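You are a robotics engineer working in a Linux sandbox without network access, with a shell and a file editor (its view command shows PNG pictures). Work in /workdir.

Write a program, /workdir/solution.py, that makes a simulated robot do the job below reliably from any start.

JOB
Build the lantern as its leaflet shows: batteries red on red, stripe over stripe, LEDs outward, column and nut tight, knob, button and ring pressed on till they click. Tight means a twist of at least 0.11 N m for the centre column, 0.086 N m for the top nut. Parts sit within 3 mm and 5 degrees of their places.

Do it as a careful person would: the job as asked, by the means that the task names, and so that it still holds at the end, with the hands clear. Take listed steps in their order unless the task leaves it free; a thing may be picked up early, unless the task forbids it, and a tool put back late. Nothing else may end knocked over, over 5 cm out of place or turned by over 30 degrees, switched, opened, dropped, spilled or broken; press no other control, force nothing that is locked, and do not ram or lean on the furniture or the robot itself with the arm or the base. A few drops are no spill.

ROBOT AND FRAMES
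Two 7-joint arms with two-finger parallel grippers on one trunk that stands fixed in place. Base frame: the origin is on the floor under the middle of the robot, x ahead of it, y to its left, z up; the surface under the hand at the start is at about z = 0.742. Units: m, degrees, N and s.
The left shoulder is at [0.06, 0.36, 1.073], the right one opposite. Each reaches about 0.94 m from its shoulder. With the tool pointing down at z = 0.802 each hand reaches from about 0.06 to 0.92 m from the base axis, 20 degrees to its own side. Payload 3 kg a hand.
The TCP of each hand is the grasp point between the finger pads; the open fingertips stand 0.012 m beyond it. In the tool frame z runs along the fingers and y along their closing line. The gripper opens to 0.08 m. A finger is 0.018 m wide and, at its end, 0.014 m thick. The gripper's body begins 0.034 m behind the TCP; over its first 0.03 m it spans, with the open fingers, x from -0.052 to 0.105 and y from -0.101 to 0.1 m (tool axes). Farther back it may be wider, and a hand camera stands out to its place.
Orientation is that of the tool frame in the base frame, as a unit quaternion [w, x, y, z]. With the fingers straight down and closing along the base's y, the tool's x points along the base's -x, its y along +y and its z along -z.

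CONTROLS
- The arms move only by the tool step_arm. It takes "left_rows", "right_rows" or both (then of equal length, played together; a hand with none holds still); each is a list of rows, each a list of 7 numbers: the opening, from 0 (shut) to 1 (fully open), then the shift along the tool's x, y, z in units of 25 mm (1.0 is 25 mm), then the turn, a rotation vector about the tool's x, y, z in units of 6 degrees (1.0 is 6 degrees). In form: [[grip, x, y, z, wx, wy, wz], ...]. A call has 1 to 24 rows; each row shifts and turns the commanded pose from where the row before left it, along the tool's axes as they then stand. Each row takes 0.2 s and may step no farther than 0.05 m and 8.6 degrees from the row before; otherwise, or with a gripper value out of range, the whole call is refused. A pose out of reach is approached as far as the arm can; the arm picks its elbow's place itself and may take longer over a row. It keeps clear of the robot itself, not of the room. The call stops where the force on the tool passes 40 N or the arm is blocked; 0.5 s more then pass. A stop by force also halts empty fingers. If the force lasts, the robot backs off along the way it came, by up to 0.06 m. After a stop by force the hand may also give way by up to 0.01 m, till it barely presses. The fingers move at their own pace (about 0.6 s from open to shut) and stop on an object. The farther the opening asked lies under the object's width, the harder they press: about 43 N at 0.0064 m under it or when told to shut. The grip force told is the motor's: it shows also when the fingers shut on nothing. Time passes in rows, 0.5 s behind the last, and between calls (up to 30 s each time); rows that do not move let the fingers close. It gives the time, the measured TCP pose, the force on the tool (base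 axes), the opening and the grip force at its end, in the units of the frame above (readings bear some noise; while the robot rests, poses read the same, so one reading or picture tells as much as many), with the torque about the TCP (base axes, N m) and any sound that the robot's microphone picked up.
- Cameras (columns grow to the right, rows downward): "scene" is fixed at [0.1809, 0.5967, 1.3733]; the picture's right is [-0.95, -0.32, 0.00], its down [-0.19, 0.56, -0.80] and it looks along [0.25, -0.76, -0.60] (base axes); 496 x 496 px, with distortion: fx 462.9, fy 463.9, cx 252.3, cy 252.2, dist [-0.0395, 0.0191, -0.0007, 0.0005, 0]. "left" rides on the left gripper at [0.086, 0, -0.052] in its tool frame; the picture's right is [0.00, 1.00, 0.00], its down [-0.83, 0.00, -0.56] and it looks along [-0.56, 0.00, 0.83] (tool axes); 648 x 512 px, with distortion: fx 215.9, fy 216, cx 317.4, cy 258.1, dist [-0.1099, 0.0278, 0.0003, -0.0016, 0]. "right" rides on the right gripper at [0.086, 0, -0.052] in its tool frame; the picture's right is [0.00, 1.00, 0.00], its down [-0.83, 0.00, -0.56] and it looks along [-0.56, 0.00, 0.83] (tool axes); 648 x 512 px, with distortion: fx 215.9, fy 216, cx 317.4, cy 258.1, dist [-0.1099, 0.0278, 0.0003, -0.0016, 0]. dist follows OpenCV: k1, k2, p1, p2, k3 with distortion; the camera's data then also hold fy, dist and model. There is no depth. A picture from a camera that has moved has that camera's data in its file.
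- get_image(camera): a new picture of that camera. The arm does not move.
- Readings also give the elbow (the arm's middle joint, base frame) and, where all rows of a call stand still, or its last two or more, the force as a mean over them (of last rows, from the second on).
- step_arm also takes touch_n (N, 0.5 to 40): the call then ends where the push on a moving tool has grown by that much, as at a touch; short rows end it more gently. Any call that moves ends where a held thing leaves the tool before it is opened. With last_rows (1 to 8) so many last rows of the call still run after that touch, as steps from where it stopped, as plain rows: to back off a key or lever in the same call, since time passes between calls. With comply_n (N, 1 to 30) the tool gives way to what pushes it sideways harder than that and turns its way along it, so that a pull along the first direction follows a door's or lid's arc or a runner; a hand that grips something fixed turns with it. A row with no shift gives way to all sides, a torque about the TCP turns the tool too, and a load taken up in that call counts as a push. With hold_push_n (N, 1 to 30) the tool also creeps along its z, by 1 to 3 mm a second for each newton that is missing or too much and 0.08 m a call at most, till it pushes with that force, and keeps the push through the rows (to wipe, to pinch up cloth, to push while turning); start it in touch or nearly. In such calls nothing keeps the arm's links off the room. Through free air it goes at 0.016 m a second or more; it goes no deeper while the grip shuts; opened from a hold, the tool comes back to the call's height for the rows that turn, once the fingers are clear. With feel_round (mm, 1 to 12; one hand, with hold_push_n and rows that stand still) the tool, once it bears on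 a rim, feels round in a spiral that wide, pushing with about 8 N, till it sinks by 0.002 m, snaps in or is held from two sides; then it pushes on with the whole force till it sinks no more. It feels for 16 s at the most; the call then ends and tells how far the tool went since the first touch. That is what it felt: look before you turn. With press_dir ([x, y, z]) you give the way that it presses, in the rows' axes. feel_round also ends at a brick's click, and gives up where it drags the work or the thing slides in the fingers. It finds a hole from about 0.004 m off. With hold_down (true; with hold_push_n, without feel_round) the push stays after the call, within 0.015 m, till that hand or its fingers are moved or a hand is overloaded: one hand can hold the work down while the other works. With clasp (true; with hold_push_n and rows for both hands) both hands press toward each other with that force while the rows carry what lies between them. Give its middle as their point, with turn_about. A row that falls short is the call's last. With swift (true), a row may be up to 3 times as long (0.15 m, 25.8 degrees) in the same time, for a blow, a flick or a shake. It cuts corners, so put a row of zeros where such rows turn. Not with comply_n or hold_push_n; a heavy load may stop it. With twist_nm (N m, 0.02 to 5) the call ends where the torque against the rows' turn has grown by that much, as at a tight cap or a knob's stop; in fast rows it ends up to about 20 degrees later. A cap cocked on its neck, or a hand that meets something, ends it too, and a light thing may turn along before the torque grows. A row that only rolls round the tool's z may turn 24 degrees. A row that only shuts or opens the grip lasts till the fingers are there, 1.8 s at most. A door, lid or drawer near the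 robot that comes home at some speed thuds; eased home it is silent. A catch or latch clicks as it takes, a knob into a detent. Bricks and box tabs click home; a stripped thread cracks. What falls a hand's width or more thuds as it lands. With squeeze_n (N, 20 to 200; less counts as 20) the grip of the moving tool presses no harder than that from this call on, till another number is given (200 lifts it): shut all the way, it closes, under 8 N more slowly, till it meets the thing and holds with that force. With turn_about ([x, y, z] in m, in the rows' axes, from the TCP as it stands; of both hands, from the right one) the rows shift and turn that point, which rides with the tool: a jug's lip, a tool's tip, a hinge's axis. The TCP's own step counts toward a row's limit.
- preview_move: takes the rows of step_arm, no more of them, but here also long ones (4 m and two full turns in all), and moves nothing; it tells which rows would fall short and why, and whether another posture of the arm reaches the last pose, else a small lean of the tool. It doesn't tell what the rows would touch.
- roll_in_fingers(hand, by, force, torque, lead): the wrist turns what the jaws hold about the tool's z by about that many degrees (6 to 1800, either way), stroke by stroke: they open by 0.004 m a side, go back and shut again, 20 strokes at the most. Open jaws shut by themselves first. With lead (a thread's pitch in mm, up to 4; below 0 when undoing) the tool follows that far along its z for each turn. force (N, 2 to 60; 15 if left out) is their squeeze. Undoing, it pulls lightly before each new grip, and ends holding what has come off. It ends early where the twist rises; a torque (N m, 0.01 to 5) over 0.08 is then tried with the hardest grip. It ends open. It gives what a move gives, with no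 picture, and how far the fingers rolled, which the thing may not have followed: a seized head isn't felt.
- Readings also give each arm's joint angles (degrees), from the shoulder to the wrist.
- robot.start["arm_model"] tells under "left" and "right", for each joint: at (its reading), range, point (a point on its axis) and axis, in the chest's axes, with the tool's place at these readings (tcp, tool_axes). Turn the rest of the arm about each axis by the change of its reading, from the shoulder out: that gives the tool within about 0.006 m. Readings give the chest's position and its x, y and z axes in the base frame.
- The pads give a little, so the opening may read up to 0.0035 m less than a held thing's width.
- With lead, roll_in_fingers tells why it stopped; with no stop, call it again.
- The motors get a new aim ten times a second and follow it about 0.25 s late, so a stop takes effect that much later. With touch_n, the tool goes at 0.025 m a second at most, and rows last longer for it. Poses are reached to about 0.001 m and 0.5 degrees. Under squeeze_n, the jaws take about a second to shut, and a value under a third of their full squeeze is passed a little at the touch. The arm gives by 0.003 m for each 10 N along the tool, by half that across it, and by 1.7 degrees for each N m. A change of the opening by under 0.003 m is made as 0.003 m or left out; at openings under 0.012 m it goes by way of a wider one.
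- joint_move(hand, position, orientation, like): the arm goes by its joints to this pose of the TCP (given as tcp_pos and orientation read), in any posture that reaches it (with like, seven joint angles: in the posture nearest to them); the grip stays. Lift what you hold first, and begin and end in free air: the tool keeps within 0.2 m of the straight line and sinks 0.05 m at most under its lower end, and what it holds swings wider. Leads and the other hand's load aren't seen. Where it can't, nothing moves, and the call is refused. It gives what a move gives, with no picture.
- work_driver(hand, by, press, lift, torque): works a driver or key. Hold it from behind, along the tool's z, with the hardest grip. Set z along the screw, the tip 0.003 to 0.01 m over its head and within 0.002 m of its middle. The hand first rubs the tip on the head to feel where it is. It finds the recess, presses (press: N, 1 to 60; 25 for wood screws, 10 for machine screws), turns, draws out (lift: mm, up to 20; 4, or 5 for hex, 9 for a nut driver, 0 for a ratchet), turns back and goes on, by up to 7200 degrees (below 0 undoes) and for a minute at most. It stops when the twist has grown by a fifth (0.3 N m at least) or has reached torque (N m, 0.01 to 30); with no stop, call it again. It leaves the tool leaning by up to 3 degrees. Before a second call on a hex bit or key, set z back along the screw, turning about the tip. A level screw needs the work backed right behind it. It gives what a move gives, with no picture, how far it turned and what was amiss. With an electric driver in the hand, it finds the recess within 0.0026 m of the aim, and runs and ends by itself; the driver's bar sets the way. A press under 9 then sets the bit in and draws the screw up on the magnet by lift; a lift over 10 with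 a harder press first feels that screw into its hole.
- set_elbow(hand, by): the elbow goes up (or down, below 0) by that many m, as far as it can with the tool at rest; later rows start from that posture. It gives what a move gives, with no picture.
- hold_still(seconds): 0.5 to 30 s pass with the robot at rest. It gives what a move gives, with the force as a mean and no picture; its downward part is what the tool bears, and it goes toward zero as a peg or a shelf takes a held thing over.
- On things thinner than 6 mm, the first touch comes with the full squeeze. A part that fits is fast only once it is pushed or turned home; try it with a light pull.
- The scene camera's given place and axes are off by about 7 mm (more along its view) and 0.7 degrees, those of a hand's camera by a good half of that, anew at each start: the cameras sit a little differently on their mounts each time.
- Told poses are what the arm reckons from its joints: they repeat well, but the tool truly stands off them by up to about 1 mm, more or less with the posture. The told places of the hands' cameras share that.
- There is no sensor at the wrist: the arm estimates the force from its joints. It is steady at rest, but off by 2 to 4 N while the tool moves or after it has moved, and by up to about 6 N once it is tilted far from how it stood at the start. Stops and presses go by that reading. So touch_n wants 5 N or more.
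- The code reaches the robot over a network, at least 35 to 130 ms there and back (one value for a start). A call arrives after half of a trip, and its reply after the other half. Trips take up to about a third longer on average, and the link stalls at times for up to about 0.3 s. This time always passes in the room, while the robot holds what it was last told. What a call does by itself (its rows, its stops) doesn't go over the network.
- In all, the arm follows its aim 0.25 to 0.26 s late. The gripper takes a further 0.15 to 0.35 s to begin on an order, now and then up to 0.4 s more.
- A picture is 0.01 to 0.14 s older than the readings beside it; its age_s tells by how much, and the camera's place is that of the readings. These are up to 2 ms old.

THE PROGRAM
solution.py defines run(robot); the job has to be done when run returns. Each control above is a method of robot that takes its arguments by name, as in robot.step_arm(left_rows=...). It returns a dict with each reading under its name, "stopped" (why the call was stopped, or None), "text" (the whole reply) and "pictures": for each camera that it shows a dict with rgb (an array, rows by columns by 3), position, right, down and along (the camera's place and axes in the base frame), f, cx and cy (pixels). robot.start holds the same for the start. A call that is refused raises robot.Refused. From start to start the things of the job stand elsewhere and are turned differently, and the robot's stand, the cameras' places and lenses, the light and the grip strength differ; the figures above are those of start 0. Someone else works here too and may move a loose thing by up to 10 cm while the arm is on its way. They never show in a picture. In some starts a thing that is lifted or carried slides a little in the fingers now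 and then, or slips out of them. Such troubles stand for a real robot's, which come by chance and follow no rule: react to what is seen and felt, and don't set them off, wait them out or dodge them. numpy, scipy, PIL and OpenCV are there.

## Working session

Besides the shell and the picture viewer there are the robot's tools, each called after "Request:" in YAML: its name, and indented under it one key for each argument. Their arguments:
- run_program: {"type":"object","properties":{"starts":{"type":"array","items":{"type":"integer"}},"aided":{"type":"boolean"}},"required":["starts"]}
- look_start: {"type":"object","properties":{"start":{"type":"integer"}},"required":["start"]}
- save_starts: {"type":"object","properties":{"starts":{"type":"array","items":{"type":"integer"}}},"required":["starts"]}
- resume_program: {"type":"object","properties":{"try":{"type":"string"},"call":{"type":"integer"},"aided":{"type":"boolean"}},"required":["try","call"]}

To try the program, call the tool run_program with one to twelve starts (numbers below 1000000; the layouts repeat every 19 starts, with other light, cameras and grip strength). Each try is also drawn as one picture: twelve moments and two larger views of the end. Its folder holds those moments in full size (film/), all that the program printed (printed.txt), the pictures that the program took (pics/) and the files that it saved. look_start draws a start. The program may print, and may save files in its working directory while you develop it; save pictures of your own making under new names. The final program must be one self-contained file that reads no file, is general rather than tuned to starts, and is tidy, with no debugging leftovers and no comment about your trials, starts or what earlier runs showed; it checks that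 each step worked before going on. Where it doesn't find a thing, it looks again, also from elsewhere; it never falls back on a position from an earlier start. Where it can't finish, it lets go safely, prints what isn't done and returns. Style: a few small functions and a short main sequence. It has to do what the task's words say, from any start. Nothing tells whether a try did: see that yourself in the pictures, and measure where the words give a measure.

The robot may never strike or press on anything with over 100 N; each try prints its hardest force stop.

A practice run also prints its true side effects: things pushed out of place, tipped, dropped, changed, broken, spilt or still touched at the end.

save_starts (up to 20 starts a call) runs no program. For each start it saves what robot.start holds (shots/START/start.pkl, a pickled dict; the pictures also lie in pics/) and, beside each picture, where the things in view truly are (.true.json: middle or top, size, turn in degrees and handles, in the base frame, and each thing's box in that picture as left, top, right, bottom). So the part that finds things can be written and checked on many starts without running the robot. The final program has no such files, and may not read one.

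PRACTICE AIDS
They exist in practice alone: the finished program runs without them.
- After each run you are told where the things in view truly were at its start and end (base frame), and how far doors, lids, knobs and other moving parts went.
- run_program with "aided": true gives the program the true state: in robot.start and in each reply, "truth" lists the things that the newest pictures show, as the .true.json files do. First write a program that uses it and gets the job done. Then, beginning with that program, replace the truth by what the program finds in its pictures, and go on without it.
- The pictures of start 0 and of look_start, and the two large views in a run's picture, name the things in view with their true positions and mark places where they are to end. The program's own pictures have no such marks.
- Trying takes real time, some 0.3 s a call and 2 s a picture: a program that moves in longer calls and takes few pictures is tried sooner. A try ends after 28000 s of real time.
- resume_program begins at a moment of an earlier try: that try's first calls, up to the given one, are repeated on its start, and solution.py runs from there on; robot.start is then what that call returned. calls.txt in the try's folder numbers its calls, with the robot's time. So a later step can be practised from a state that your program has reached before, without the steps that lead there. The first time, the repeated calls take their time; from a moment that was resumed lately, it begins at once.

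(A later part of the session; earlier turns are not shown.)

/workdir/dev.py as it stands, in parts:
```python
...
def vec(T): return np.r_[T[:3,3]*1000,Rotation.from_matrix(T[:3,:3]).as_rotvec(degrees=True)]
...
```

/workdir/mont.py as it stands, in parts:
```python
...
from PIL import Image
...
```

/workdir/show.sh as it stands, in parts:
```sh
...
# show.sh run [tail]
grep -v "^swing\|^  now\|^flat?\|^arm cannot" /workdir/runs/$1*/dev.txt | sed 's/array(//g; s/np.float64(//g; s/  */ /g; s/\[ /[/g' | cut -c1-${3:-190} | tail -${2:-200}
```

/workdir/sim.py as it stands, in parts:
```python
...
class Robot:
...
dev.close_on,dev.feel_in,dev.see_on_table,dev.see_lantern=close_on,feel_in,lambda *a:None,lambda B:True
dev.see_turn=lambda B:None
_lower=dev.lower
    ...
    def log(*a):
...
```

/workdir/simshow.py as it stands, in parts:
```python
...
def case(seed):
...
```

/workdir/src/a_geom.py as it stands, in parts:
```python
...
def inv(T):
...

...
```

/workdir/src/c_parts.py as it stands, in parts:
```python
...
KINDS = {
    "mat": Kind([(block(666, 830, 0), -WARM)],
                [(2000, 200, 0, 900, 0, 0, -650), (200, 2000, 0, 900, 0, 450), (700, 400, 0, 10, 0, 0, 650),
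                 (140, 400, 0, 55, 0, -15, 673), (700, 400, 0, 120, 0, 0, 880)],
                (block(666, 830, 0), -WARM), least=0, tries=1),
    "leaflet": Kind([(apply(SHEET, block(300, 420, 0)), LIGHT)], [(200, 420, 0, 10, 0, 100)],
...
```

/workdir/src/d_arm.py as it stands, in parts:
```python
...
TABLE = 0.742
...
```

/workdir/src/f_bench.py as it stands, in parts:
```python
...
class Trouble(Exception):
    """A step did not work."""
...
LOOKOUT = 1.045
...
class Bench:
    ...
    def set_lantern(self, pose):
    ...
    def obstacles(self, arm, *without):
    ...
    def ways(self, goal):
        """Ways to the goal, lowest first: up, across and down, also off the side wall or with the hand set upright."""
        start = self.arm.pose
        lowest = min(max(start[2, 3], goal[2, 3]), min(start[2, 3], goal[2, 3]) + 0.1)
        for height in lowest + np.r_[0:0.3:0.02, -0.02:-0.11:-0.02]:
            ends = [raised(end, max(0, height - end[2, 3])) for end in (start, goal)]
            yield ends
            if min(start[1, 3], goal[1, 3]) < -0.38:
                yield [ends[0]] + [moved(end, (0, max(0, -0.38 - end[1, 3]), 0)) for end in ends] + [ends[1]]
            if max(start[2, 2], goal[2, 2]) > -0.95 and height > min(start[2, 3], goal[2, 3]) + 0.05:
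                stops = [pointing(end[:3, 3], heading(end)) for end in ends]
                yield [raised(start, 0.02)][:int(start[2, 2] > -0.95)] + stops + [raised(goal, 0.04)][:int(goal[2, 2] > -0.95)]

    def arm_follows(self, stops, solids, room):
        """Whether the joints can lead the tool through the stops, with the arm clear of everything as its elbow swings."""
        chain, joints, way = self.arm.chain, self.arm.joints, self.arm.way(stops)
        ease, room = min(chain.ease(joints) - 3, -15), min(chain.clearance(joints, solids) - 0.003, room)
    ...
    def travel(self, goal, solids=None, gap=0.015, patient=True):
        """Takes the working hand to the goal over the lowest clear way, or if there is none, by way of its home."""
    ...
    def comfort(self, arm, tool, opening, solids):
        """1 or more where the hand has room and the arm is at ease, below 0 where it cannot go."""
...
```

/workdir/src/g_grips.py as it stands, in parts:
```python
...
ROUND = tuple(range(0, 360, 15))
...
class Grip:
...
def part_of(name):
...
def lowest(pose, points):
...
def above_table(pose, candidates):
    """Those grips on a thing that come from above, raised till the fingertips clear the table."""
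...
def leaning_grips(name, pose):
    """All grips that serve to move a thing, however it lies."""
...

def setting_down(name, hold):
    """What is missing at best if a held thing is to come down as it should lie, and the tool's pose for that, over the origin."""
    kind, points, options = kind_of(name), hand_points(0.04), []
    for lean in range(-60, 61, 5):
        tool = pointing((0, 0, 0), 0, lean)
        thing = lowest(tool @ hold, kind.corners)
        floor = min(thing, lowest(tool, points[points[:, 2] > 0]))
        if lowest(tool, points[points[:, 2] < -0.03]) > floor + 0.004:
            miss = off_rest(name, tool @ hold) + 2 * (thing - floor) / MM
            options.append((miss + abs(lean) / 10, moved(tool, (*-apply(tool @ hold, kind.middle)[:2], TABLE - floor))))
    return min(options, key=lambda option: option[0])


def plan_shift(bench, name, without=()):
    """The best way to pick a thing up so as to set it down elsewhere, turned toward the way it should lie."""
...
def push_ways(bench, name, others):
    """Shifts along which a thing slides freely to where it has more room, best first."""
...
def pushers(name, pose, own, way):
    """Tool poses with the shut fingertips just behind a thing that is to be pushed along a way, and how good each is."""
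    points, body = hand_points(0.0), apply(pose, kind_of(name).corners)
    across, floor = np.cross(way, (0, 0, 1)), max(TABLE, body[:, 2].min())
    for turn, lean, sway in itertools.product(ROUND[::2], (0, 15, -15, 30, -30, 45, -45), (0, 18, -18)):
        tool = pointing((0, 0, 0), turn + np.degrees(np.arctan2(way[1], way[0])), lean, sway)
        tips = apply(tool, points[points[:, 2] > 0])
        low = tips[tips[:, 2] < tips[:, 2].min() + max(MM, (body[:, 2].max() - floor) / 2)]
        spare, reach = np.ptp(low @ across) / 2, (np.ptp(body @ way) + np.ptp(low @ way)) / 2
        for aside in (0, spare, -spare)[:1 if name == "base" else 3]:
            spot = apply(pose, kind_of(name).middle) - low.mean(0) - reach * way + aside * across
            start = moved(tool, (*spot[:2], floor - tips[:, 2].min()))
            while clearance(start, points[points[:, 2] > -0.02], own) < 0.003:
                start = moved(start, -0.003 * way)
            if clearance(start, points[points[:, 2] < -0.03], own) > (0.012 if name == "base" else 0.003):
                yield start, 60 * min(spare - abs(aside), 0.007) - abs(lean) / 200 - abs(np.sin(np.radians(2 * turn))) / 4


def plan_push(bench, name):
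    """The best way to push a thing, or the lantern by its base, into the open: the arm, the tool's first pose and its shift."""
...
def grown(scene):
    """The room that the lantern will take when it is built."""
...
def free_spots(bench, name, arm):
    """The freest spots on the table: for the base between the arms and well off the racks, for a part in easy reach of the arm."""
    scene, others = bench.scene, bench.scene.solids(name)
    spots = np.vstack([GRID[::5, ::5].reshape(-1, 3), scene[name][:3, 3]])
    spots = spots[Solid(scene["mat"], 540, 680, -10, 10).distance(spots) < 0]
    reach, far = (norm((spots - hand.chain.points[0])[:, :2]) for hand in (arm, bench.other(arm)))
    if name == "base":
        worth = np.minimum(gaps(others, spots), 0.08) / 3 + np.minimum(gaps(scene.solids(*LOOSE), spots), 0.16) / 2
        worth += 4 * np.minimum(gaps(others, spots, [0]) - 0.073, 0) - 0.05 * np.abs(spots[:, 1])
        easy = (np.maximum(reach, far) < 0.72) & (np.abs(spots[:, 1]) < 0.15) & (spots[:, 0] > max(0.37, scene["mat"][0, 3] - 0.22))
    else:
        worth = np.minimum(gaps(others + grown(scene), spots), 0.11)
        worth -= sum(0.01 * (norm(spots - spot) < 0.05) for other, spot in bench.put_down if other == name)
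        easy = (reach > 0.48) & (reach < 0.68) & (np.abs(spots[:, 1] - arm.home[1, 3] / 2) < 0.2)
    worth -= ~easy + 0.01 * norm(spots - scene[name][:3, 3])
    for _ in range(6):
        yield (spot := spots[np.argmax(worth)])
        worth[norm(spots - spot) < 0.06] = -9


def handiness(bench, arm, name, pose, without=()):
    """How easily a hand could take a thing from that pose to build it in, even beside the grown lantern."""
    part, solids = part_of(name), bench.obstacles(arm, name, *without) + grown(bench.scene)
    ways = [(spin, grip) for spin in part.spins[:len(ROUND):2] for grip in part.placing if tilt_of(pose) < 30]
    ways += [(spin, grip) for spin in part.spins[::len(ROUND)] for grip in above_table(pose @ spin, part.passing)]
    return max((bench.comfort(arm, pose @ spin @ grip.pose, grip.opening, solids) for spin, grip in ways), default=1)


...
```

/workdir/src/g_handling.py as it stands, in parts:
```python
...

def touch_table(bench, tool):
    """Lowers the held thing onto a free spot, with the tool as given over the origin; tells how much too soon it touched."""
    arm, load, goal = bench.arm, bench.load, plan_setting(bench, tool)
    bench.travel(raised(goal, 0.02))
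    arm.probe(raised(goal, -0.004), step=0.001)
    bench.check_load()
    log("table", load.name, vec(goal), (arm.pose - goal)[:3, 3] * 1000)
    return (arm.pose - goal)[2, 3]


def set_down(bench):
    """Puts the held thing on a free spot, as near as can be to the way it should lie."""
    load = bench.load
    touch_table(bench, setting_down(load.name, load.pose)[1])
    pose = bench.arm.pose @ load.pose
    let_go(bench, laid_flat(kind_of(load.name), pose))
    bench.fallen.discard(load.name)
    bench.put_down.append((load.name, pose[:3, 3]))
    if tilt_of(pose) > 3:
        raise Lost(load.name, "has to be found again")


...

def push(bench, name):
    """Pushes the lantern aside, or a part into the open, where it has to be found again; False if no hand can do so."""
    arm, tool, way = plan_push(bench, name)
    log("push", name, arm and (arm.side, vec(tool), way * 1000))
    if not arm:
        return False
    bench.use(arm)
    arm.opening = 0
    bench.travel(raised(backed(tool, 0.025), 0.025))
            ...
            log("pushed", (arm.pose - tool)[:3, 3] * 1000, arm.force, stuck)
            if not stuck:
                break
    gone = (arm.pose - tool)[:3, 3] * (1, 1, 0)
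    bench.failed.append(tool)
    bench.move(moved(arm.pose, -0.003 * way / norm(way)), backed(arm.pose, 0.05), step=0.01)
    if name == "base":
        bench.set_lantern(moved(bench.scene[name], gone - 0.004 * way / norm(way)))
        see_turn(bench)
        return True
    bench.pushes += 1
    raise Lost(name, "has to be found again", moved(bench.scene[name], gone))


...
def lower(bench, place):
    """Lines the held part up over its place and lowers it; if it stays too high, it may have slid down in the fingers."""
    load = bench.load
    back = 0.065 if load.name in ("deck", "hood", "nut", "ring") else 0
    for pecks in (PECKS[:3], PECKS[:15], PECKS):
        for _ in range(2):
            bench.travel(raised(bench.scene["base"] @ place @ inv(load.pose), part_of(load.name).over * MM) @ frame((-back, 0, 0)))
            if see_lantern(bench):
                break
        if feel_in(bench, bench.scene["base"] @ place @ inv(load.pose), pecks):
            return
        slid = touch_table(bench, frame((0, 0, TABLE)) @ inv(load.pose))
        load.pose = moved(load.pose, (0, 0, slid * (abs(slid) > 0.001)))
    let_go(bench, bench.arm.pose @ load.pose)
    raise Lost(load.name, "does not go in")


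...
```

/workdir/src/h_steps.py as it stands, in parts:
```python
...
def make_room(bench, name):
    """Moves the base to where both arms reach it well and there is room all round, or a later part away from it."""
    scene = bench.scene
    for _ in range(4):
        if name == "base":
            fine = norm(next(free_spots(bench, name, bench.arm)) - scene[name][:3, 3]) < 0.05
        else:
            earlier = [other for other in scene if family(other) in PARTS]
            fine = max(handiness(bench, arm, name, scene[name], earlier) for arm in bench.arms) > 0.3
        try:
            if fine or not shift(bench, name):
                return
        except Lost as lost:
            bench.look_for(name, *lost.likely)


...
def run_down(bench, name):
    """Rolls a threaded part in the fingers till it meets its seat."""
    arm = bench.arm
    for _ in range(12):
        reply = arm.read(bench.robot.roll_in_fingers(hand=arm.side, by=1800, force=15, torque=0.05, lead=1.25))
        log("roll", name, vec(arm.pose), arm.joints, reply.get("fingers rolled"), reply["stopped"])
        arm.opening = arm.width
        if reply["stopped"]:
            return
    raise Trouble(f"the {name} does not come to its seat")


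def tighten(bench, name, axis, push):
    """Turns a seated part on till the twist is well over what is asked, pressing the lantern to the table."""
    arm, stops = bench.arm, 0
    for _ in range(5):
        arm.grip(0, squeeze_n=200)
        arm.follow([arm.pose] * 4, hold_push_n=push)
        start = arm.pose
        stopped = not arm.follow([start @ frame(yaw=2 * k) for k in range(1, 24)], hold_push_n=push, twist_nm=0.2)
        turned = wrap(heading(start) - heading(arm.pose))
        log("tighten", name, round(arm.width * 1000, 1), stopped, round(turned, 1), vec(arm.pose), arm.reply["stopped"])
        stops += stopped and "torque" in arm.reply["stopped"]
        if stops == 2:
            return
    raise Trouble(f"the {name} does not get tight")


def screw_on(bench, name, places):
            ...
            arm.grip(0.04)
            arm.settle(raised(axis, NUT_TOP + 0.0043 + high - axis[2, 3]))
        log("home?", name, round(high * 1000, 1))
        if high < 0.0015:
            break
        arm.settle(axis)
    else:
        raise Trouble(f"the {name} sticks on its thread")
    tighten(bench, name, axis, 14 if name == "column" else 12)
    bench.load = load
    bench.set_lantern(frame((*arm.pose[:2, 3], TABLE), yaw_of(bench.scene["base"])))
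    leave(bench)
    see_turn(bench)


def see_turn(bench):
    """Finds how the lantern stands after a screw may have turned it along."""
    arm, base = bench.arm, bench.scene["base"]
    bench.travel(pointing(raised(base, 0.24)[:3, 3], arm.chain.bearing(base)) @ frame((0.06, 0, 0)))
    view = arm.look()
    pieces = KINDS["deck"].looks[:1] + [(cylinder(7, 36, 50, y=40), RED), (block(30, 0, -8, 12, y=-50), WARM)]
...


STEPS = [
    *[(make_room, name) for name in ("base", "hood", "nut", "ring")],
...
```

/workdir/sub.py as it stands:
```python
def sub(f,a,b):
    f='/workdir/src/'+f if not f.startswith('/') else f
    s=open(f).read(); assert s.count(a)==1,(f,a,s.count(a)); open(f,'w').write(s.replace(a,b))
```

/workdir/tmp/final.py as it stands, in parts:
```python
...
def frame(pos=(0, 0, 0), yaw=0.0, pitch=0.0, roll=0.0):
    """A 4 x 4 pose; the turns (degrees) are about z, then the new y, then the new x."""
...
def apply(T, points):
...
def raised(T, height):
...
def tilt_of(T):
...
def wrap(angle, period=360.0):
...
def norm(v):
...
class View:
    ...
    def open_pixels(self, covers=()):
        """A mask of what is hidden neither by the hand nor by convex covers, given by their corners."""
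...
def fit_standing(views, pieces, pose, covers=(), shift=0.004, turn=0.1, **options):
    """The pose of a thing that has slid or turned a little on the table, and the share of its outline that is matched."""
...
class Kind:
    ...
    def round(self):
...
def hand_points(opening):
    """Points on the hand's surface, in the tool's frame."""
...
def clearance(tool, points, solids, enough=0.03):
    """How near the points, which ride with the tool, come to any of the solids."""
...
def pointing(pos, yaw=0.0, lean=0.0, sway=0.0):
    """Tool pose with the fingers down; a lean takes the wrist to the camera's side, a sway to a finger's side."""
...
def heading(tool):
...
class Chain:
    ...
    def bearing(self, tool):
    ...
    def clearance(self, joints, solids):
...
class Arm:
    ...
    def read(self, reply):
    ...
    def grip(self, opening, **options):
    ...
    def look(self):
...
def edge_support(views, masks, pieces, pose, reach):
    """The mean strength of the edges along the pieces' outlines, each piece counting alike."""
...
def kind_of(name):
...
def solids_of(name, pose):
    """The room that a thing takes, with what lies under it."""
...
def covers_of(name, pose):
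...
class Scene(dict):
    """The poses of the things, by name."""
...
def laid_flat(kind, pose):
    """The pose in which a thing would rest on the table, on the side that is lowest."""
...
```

```bash
cd /workdir && python3 - <<'EOF'
from sub import sub
s=open('src/g_grips.py').read()
a=s.index('def handiness(')
s=s[:a]+'''def next_grips(name, pose):
    """The grips with which a thing is taken from that pose: to build it in, or else to turn it the right way up."""
    part = part_of(name)
    if tilt_of(pose) < 30 and part.placing or name == "base":
        return [Grip(spin @ g.pose, g.width, g.opening) for spin in part.spins[:len(ROUND):2] for g in part.placing or part.pinches]
    passing = [Grip(spin @ g.pose, g.width, g.opening) for spin in part.spins[::len(ROUND)] for g in above_table(pose @ spin, part.passing)]
    return passing or sorted(leaning_grips(name, pose), key=lambda grip: setting_down(name, inv(grip.pose))[0])[:4]


def handiness(bench, arm, name, pose, candidates, without=()):
    """How easily a hand could take a thing from that pose by one of the grips, even beside the grown lantern."""
    solids = bench.obstacles(arm, name, *without) + grown(bench.scene) * (name != "base")
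    return max((bench.comfort(arm, pose @ grip.pose, grip.opening, solids) for grip in candidates), default=0)


def plan_setting(bench, tool):
    """The tool's pose for setting the held thing down on a free spot where it is easy to take again, or None."""
    arm, load, options = bench.arm, bench.load, [(-9, 0, None)]
    solids, rest = bench.obstacles(arm, load.name), laid_flat(kind_of(load.name), tool @ load.pose)
    again = next_grips(load.name, rest)
    for rank, spot in enumerate(free_spots(bench, load.name, arm)):
        for place in (frame(spot * (1, 1, 0), yaw) for yaw in ROUND[::2]):
            if (ease := min(bench.comfort(arm, place @ tool, load.width + 0.016, solids), 0.7)) > 0.1:
                ease += np.clip(handiness(bench, arm, load.name, place @ rest, again), -0.5, 0.7) / 2
                options.append((ease - rank / 50 - abs(wrap(heading(place @ tool) - heading(arm.pose))) / 2000, ease, place @ tool))
        _, ease, goal = max(options, key=lambda option: option[0])
        if ease > 0.9:
            break
    return goal
'''
open('src/g_grips.py','w').write(s)
sub('g_grips.py','''    for _ in range(6):
        yield (spot''','''    for _ in range(12):
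        yield (spot''')
sub('g_grips.py','def setting_down(name, hold):','def setting_down(name, hold, most=60):')
sub('g_grips.py','''    for lean in range(-60, 61, 5):
''','''    for lean in range(-most, most + 1, 5):
''')
sub('g_grips.py','''    return min(options, key=lambda option: option[0])


def plan_shift''','''    return min(options, key=lambda option: option[0])


def plan_shift''')
sub('h_steps.py','''            fine = max(handiness(bench, arm, name, scene[name], earlier) for arm in bench.arms) > 0.3''',
'''            fine = any(handiness(bench, arm, name, scene[name], next_grips(name, scene[name]), earlier) > 0.3 for arm in bench.arms)''')
sub('g_handling.py','''def touch_table(bench, tool):
    """Lowers the held thing onto a free spot, with the tool as given over the origin; tells how much too soon it touched."""
    arm, load, goal = bench.arm, bench.load, plan_setting(bench, tool)
''','''def touch_table(bench, tools):
    """Lowers the held thing onto a free spot, by the first tool pose (over the origin) that fits; tells how early it touched."""
    arm, goal = bench.arm, next((goal for tool in tools if (goal := plan_setting(bench, tool)) is not None), None)
    if goal is None:
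        raise Trouble(f"there is no room to set the {bench.load.name} down")
''')
sub('g_handling.py','log("table", load.name,','log("table", bench.load.name,')
sub('g_handling.py','touch_table(bench, setting_down(load.name, load.pose)[1])','touch_table(bench, (setting_down(load.name, load.pose, most)[1] for most in (60, 35, 20, 0)))')
sub('g_handling.py','touch_table(bench, frame((0, 0, TABLE)) @ inv(load.pose))','touch_table(bench, [frame((0, 0, TABLE)) @ inv(load.pose)])')
sub('f_bench.py','''[:int(goal[2, 2] > -0.95)]
''','''[:int(goal[2, 2] > -0.95)]
        for up, angle in itertools.product((0.04, 0.1, 0.16), ROUND[::3]):
            aside = pointing(apply(frame(start[:3, 3], angle), (0.1, 0, up)), heading(start))
            yield [start, aside] + [raised(end, max(0, LOOKOUT - end[2, 3])) for end in (aside, goal)]
''')
sub('f_bench.py','''also off the side wall or with the hand set upright."""''','''also off the side wall, with the hand upright or first aside."""''')
s=open('src/h_steps.py').read()
a=s.index('def see_turn('); b=s.index('STEPS = [')
s=s[:a]+s[b:]
s=s.replace('    see_turn(bench)\n','    see_turn(bench, 0.001)\n')
s=s.replace('def tighten(bench, name, axis, push):','def tighten(bench, name, push):').replace('tighten(bench, name, axis, 14','tighten(bench, name, 14')
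s=s.replace('''        turned = wrap(heading(start) - heading(arm.pose))
''','').replace('round(turned, 1)','round(wrap(heading(start) - heading(arm.pose)), 1)')
open('src/h_steps.py','w').write(s)
sub('g_handling.py','''        see_turn(bench)
''','''        see_turn(bench, 0.004)
''')
sub('g_handling.py','''def push(bench, name):''','''def see_turn(bench, slack):
    """Finds how the lantern stands after a screw or a push may have turned it; its middle is known within the slack."""
    arm, scene, top = bench.arm, bench.scene, "deck" if "deck" in bench.built else "base"
    bench.travel(pointing(raised(scene["base"], 0.24)[:3, 3], arm.chain.bearing(scene["base"])) @ frame((0.06, 0, 0)))
    view, pieces = arm.look(), KINDS[top].looks[:1]
    covers = [cover for name in ("hood", "retainer") if name in bench.built for cover in covers_of(name, scene[name])]
    masks = [view.open_pixels(covers)]
    pose = max((scene[top] @ frame(yaw=yaw) for yaw in range(-42, 49, 6)), key=lambda p: edge_support([view], masks, pieces, p, 3))
    pose = fit_standing([view], pieces, pose, covers, shift=slack)[0]
    log("turn", vec(inv(scene[top]) @ pose))
    bench.set_lantern(pose @ inv(bench.built[top]))


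def push(bench, name):''')
sub('/workdir/sim.py','dev.see_turn=lambda B:None','dev.see_turn=lambda *a:None')
EOF
export OMP_NUM_THREADS=1 OPENBLAS_NUM_THREADS=1; F=$(grep FAIL tmp/sim2.txt | cut -d' ' -f1 | paste -sd,); rm tmp/sf_*; (python3 sim.py $F 0 0.1 > tmp/sim3.txt 2>&1; echo finished >> tmp/sim3.txt) & for i in $(seq 56); do sleep 10; grep -q finished tmp/sim3.txt && break; done; cut -c1-260 tmp/sim3.txt
```

```text
1101 ok 44s 11 s:base DROP:board1(89) DROP:board2(90) s:board1? p:board1 s:board1? p:board1 s:board1? p:base DROP:board1(90) s:board1
1110 ok 30s 9 s:base s:hood DROP:board2(90) s:board2? p:board2? p:base s:board2 s:retainer DROP:hood(0)
1113 ok 32s 12 s:base s:ring*2 DROP:battery1(0) s:battery2 s:knob DROP:retainer(0) DROP:rod2(90) s:rod2 DROP:ring(99) s:ring? p:ring
1112 FAIL globe: no hand can get at the globe 34s 14 s:base s:battery2 DROP:board1(89) s:board1*2 DROP:globe(90) s:globe? p:globe s:globe? p:globe s:globe? p:globe s:globe? p:globe?
1126 ok 31s 10 s:base s:nut DROP:battery1(179) s:battery2 s:battery1*2 DROP:board1(89) s:board1*3
1108 FAIL retainer: no hand can get at the retainer 176s 21 s:base s:hood s:ring s:deck DROP:board4(90) DROP:board1(90) s:board4? p:board4 s:board1? p:board1 s:board1? p:base s:board1? p:base s:board1 s:retainer? p:base? p:retainer s:retainer? p:retainer? p:ba
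1153 FAIL nut: no hand can get at the nut 54s 9 DROP:deck(0) s:button DROP:board3(90) s:board3 s:retainer DROP:nut(180) s:nut? p:nut? p:base?
1156 FAIL nut: no hand can get at the nut 61s 8 s:base s:battery1 s:knob DROP:hood(0) DROP:nut(179) s:nut? p:nut? p:base?
1161 ok 26s 8 s:base s:nut s:battery1 DROP:rod2(90) DROP:rod3(90) noway s:rod2 s:rod3
1178 ok 48s 19 s:base DROP:battery2(90) s:battery2 DROP:deck(0) DROP:knob(180) s:knob*9 DROP:board3(90) s:board3? p:board3? p:base DROP:globe(0)
1163 FAIL nut: no hand can get at the nut 65s 10 s:base s:nut s:ring s:battery1 DROP:button(0) DROP:rod2(89) DROP:nut(0) s:nut? p:nut? p:base?
1194 FAIL battery: no hand can get at the battery 8s 6 s:base s:battery1 DROP:battery1(89) s:battery1? p:battery1? p:base?
1221 FAIL button: the button could not be brought 37s 19 s:base s:nut DROP:button(180) s:button*5 noway s:button*10
1200 FAIL nut: no hand can get at the nut 67s 11 s:base s:hood noway s:ring DROP:battery1(0) DROP:globe(0) DROP:hood(0) DROP:nut(0) s:nut? p:nut? p:base?
1237 FAIL column: no hand can get at the column 38s 11 DROP:knob(89) s:knob DROP:column(89) s:column? p:column s:column? p:column s:column? p:column s:column? p:column?
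1246 ok 38s 12 s:base s:ring*2 s:battery2 s:knob DROP:board4(90) s:board4? p:board4? p:base DROP:rod3(89) s:rod3? p:rod3
1242 ok 88s 18 s:base s:ring s:battery1 DROP:board3(90) DROP:board2(90) s:board2? p:board2 s:board2? p:board2 s:board2? p:base DROP:nut(89) s:nut? p:base? p:nut s:nut*2 DROP:ring(0)
1258 FAIL nut: no hand can get at the nut 72s 10 s:base s:nut s:ring DROP:button(180) s:button*2 DROP:nut(0) s:nut? p:nut? p:base?
1259 FAIL rod: no hand can get at the rod 51s 23 s:base s:nut DROP:battery1(0) s:battery2 DROP:board1(90) s:board1 DROP:rod4(89) s:rod4? p:rod4 s:rod4? p:rod4 s:rod4? p:rod4 s:rod4? p:rod4 s:rod4? p:rod4 s:rod4? p:rod4 s:rod4? p:rod4 s:rod4? p:rod4?
finished
```

```bash
cd /workdir; export OMP_NUM_THREADS=1 OPENBLAS_NUM_THREADS=1; python3 sim.py 1178 0 0.1 v | cut -c1-170 | grep "knob" | grep -v "^lost\|^plan" | head -12; cat > t.py <<'EOF'
from simshow import *
import dev
dev.log=lambda *a:None
for seed in (1156,1163,1153):
    B,st=case(seed); group=list(B.built); others=B.scene.solids(*group); own=[s for m in group for s in solids_of(m,B.scene[m])]
    W=push_ways(B,'base',others); print(seed,vec(B.scene['base']),[tuple((w[:2]*1000).round().astype(int).tolist()) for w in W])
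    for w in W[:3]:
        P=list(pushers('base',B.scene['base'],own,w/norm(w))); pts=hand_points(0.)
        print('  ',w[:2],len(P),[(round(clearance(t,pts,others)*1000),[round(B.comfort(a,t,0,B.obstacles(a,*group)),1) for a in B.arms]) for t,g in P][:6])
EOF
python3 t.py | sed 's/np.float64//g' | cut -c1-250
```

```text
dropped knob [490.19  40.9  755.    22.66 178.57   0.  ]
shift knob 2.91 (array([   0.  ,    0.  ,   -1.85,   52.38,   21.7 , -126.46]), np.float64(116.29007658810832))
table knob [ 726.91 -383.99  756.68 -163.95   43.93   36.35] [0. 0. 0.]
shift knob 3.16 (array([  6.48,   0.  ,   7.  ,   0.  , -65.  ,  -0.  ]), np.float64(74.49999999999997))
table knob [ 720.84 -381.46  758.25  -69.18 -119.82  -28.65] [0. 0. 0.]
shift knob 3.81 (array([  5.72,   0.  ,   7.  ,   0.  , -75.  ,   0.  ]), np.float64(64.5))
table knob [ 721.2  -382.07  757.59  -69.18 -119.82  -28.65] [0. 0. 0.]
shift knob 3.81 (array([  5.72,   0.  ,   7.  ,   0.  , -75.  ,  -0.  ]), np.float64(64.5))
table knob [ 512.39 -190.    757.59   -0.   -135.     -0.  ] [0. 0. 0.]
shift knob 3.76 (array([  5.72,   0.  ,   7.  ,  -0.  , -75.  ,  -0.  ]), np.float64(64.5))
table knob [ 512.39 -190.    757.59   -0.   -135.     -0.  ] [0. 0. 0.]
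shift knob 3.76 (array([  5.72,   0.  ,   7.  ,   0.  , -75.  ,  -0.  ]), np.float64(64.5))
1156 [630. -70. 742.   0.   0.  -0.] [(-120, 0), (-90, 0), (-60, 0)]
   [-0.12  0.  ] 5 [(3, [-9.0, -9.0]), (2, [-9.0, -9.0]), (2, [-9.0, -9.0]), (-1, [-9.0, -9.0]), (-1, [-9.0, -9.0])]
   [-0.09  0.  ] 5 [(3, [-9.0, -9.0]), (2, [-9.0, -9.0]), (2, [-9.0, -9.0]), (-1, [-9.0, -9.0]), (-1, [-9.0, -9.0])]
   [-0.06  0.  ] 5 [(3, [-9.0, -9.0]), (2, [-9.0, -9.0]), (2, [-9.0, -9.0]), (-1, [-9.0, -9.0]), (-1, [-9.0, -9.0])]
1163 [510. -90. 742.   0.   0.  -0.] [(60, 0), (0, 90), (90, 0), (0, 60), (0, -90), (0, 120), (0, -60), (0, -120), (120, 0), (-60, 0), (-90, 0), (-120, 0)]
   [0.06 0.  ] 5 [(-5, [-9.0, -9.0]), (-6, [-9.0, -9.0]), (-5, [-9.0, -9.0]), (-6, [-9.0, -9.0]), (-5, [-9.0, -9.0])]
   [0.   0.09] 5 [(12, [-9.0, -9.0]), (25, [-9.0, -9.0]), (13, [-9.0, -9.0]), (13, [-9.0, -9.0]), (1, [-9.0, -9.0])]
   [0.09 0.  ] 5 [(-5, [-9.0, -9.0]), (-6, [-9.0, -9.0]), (-5, [-9.0, -9.0]), (-6, [-9.0, -9.0]), (-5, [-9.0, -9.0])]
1153 [580.89 -53.46 742.     0.     0.    89.42] [(-90, 1), (-120, 1), (-60, 1), (1, 90), (1, 60), (1, 120), (-1, -60), (-1, -90), (90, -1)]
   [-0.09  0.  ] 5 [(-12, [-9.0, -9.0]), (-16, [-9.0, -9.0]), (-15, [-9.0, -9.0]), (-22, [-9.0, -9.0]), (-20, [-9.0, -9.0])]
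   [-0.12  0.  ] 5 [(-12, [-9.0, -9.0]), (-16, [-9.0, -9.0]), (-15, [-9.0, -9.0]), (-22, [-9.0, -9.0]), (-20, [-9.0, -9.0])]
   [-0.06  0.  ] 5 [(-12, [-9.0, -9.0]), (-16, [-9.0, -9.0]), (-15, [-9.0, -9.0]), (-22, [-9.0, -9.0]), (-20, [-9.0, -9.0])]
```

```bash
cd /workdir && python3 - <<'EOF'
from sub import sub
sub('g_grips.py','max(TABLE, body[:, 2].min())\n','max(TABLE, body[:, 2].min()) + 0.01 * (name == "base")\n')
sub('g_grips.py','(0.012 if name == "base" else 0.003)','(0.009 if name == "base" else 0.003)')
EOF
export OMP_NUM_THREADS=1 OPENBLAS_NUM_THREADS=1; cat > t.py <<'EOF'
from simshow import *
import dev
dev.log=lambda *a:None
for seed in (1156,1163,1153,1200,1258,1108,1194):
    B,st=case(seed); a,t,w=plan_push(B,'base'); print(seed,a and (a.side,vec(t),w))
B,st=case(1156)
for n in ('knob','nut','battery 1'):
  rest=laid_flat(kind_of(n),frame(pitch=90) if n!='battery 1' else frame(roll=90)); t0=time.time(); G=next_grips(n,rest); print(n,time.time()-t0)
  for g in G: print('   ',vec(g.pose),setting_down(n,inv(g.pose))[0],(rest@g.pose)[:3,2])
  B.scene={'mat':B.scene['mat'],'base':frame((0,1,0))}; B.scene=Scene(B.scene)
  for spot in ((.5,-.2),(.6,-.3),(.72,-.38)):
    print(spot,[round(float(handiness(B,B.arms[1],n,frame((*spot,0),y)@rest,G)),1) for y in ROUND[::2]])
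EOF
python3 t.py | sed 's/np.float64//g' | cut -c1-250
```

```text
1156 None
1163 None
1153 None
1200 None
1258 None
1108 None
1194 None
knob 0.3493497371673584
    [ -13.28    0.     17.   -144.14  -18.98  -91.83] 20.000000000000018 [-0.42  0.23 -0.88]
    [-13.28   0.    17.   144.14 -18.98  91.83] 20.000000000000043 [-0.42 -0.23 -0.88]
    [ -6.48   0.    17.   151.81  -0.    96.71] 20.000000000000043 [-0.42 -0.   -0.91]
    [ -6.65   0.    17.     0.   135.     0.  ] 22.499999999999993 [-0.71  0.   -0.71]
(0.5, -0.2) [1.3, 1.3, 1.3, 1.3, 1.2, 1.2, 0.8, 1.2, 1.2, 1.2, 1.3, 1.3]
(0.6, -0.3) [1.3, 1.3, 1.3, 1.3, 1.2, 1.2, 1.2, 1.2, 1.3, 1.3, 1.3, 1.3]
(0.72, -0.38) [1.1, 1.1, 1.2, 1.2, 1.2, 1.3, 1.1, 1.3, 1.3, 1.3, 1.2, 1.2]
nut 0.36206960678100586
    [  -8.62    0.     16.   -144.14  -18.98  -91.83] 20.000000000000018 [-0.42  0.23 -0.88]
    [ -8.62   0.    16.   144.14 -18.98  91.83] 20.000000000000043 [-0.42 -0.23 -0.88]
    [ -0.05   0.    16.     0.   135.     0.  ] 22.499999999999993 [-0.71  0.   -0.71]
    [  0.     0.    16.   151.81  -0.    96.71] 24.500000000000032 [-0.42 -0.   -0.91]
(0.5, -0.2) [1.3, 1.3, 1.3, 1.3, 1.2, 1.2, 0.8, 1.2, 1.2, 1.2, 1.3, 1.3]
(0.6, -0.3) [1.3, 1.3, 1.3, 1.3, 1.2, 1.2, 1.2, 1.2, 1.3, 1.3, 1.3, 1.3]
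(0.72, -0.38) [1.1, 1.1, 1.2, 1.2, 1.2, 1.3, 1.1, 1.3, 1.3, 1.3, 1.2, 1.2]
battery 1 0.13616275787353516
    [  0.     3.68  30.    87.26 -87.26  55.59] 11.000000000000139 [-0.    0.42 -0.91]
    [  0.     3.85  30.   100.84 100.84 -41.77] 13.500000000000012 [ 0.    0.71 -0.71]
    [  0.     3.68  17.5   87.26 -87.26  55.59] 20.000000000000043 [-0.    0.42 -0.91]
    [  0.     2.92  30.    80.18 -80.18  61.52] 21.000000000000092 [-0.    0.26 -0.97]
(0.5, -0.2) [1.2, 1.3, 1.3, 1.3, 1.3, 1.3, 1.3, 1.2, 1.2, 0.9, -0.3, 1.2]
(0.6, -0.3) [1.2, 1.3, 1.3, 1.3, 1.3, 1.3, 1.3, 1.2, 1.2, -0.6, 0.9, 1.2]
(0.72, -0.38) [1.2, 1.2, 1.2, 1.2, 0.4, 1.0, 1.3, 1.2, 1.2, 0.8, 1.2, 1.2]
```

```bash
cd /workdir && export OMP_NUM_THREADS=1 OPENBLAS_NUM_THREADS=1; cat > t.py <<'EOF'
from simshow import *
import dev
dev.log=lambda *a:None
B,st=case(1221); n='button'; pose=B.scene[n]; print(vec(pose),pose[:3,2],pose[2,:3])
rows=[]
for g in leaning_grips(n,pose):
    rows.append((round(setting_down(n,inv(g.pose))[0]),[round(float(B.comfort(a,pose@g.pose,g.opening,B.obstacles(a,n))),1) for a in B.arms],(pose@g.pose)[:3,2].round(2).tolist(),(g.pose[:3,3]*1000).round().tolist()))
print(len(rows))
for r in sorted(rows)[:10]: print(r)
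B,st=case(1163); group=list(B.built); others=B.scene.solids(*group); own=[s for m in group for s in solids_of(m,B.scene[m])]; pts=hand_points(0.)
w=np.array([0,1.,0])
for t,g in pushers('base',B.scene['base'],own,w): print(t[:3,2],t[:3,0],t[:3,3],round(clearance(t,pts,others)*1000),[round(B.comfort(a,t,0,B.obstacles(a,*group)),1) for a in B.arms],lowest(t,pts)-TABLE)
EOF
python3 t.py | sed 's/np.float64//g' | cut -c1-200; python3 simshow.py 1221,1108,1194
```

```text
[ 536.75 -355.63  749.     29.58  110.4   110.4 ] [ 0.5   0.87 -0.  ] [ 0.  1. -0.]
32
(20, [-1.0, -1.0], [-0.21, -0.37, -0.91], [0.0, 8.0, 17.0])
(23, [-1.0, -1.0], [-0.35, -0.61, -0.71], [0.0, 8.0, 17.0])
(29, [-1.0, -1.0], [-0.35, -0.61, -0.71], [0.0, 8.0, 7.0])
(30, [-1.0, -1.0], [-0.13, -0.22, -0.97], [0.0, 7.0, 17.0])
(31, [-1.0, -1.0], [-0.21, -0.37, -0.91], [0.0, 8.0, 7.0])
(38, [-5.2, -1.4], [-0.13, -0.22, -0.97], [0.0, 7.0, 7.0])
(38, [-1.0, -1.0], [-0.21, -0.37, -0.91], [0.0, 8.0, 17.0])
(41, [-1.0, -1.0], [-0.22, 0.13, -0.97], [0.0, 12.0, 17.0])
(41, [-1.0, -1.0], [0.22, -0.13, -0.97], [0.0, 12.0, 17.0])
(43, [-1.0, -1.0], [-0.21, -0.37, -0.91], [0.0, 8.0, 7.0])
[ 0.    0.71 -0.71] [-0.   -0.71 -0.71] [ 0.51 -0.16  0.77] 20 [-9.0, -9.0] -0.021112698372208083
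[ 0.31  0.67 -0.67] [-0.   -0.71 -0.71] [ 0.51 -0.17  0.77] 30 [-9.0, -9.0] -0.02490441541780275
[-0.31  0.67 -0.67] [-0.   -0.71 -0.71] [ 0.51 -0.17  0.77] 19 [-9.0, -9.0] -0.02490441541780275
[-0.35  0.61 -0.71] [ 0.35 -0.61 -0.71] [ 0.51 -0.17  0.77] -3 [-9.0, -9.0] -0.021112698372208083
[-0.07  0.74 -0.67] [ 0.35 -0.61 -0.71] [ 0.51 -0.17  0.77] 10 [-9.0, -9.0] -0.02490441541780275
[-0.43  0.6  -0.67] [ 0.61 -0.35 -0.71] [ 0.51 -0.17  0.77] -9 [-9.0, -9.0] -0.02490441541780275
[ 0.43  0.6  -0.67] [-0.61 -0.35 -0.71] [ 0.51 -0.17  0.77] 30 [-9.0, -9.0] -0.02490441541780275
[ 0.35  0.61 -0.71] [-0.35 -0.61 -0.71] [ 0.51 -0.17  0.77] 25 [-9.0, -9.0] -0.021112698372208083
[ 0.07  0.74 -0.67] [-0.35 -0.61 -0.71] [ 0.51 -0.17  0.77] 9 [-9.0, -9.0] -0.02490441541780275
```

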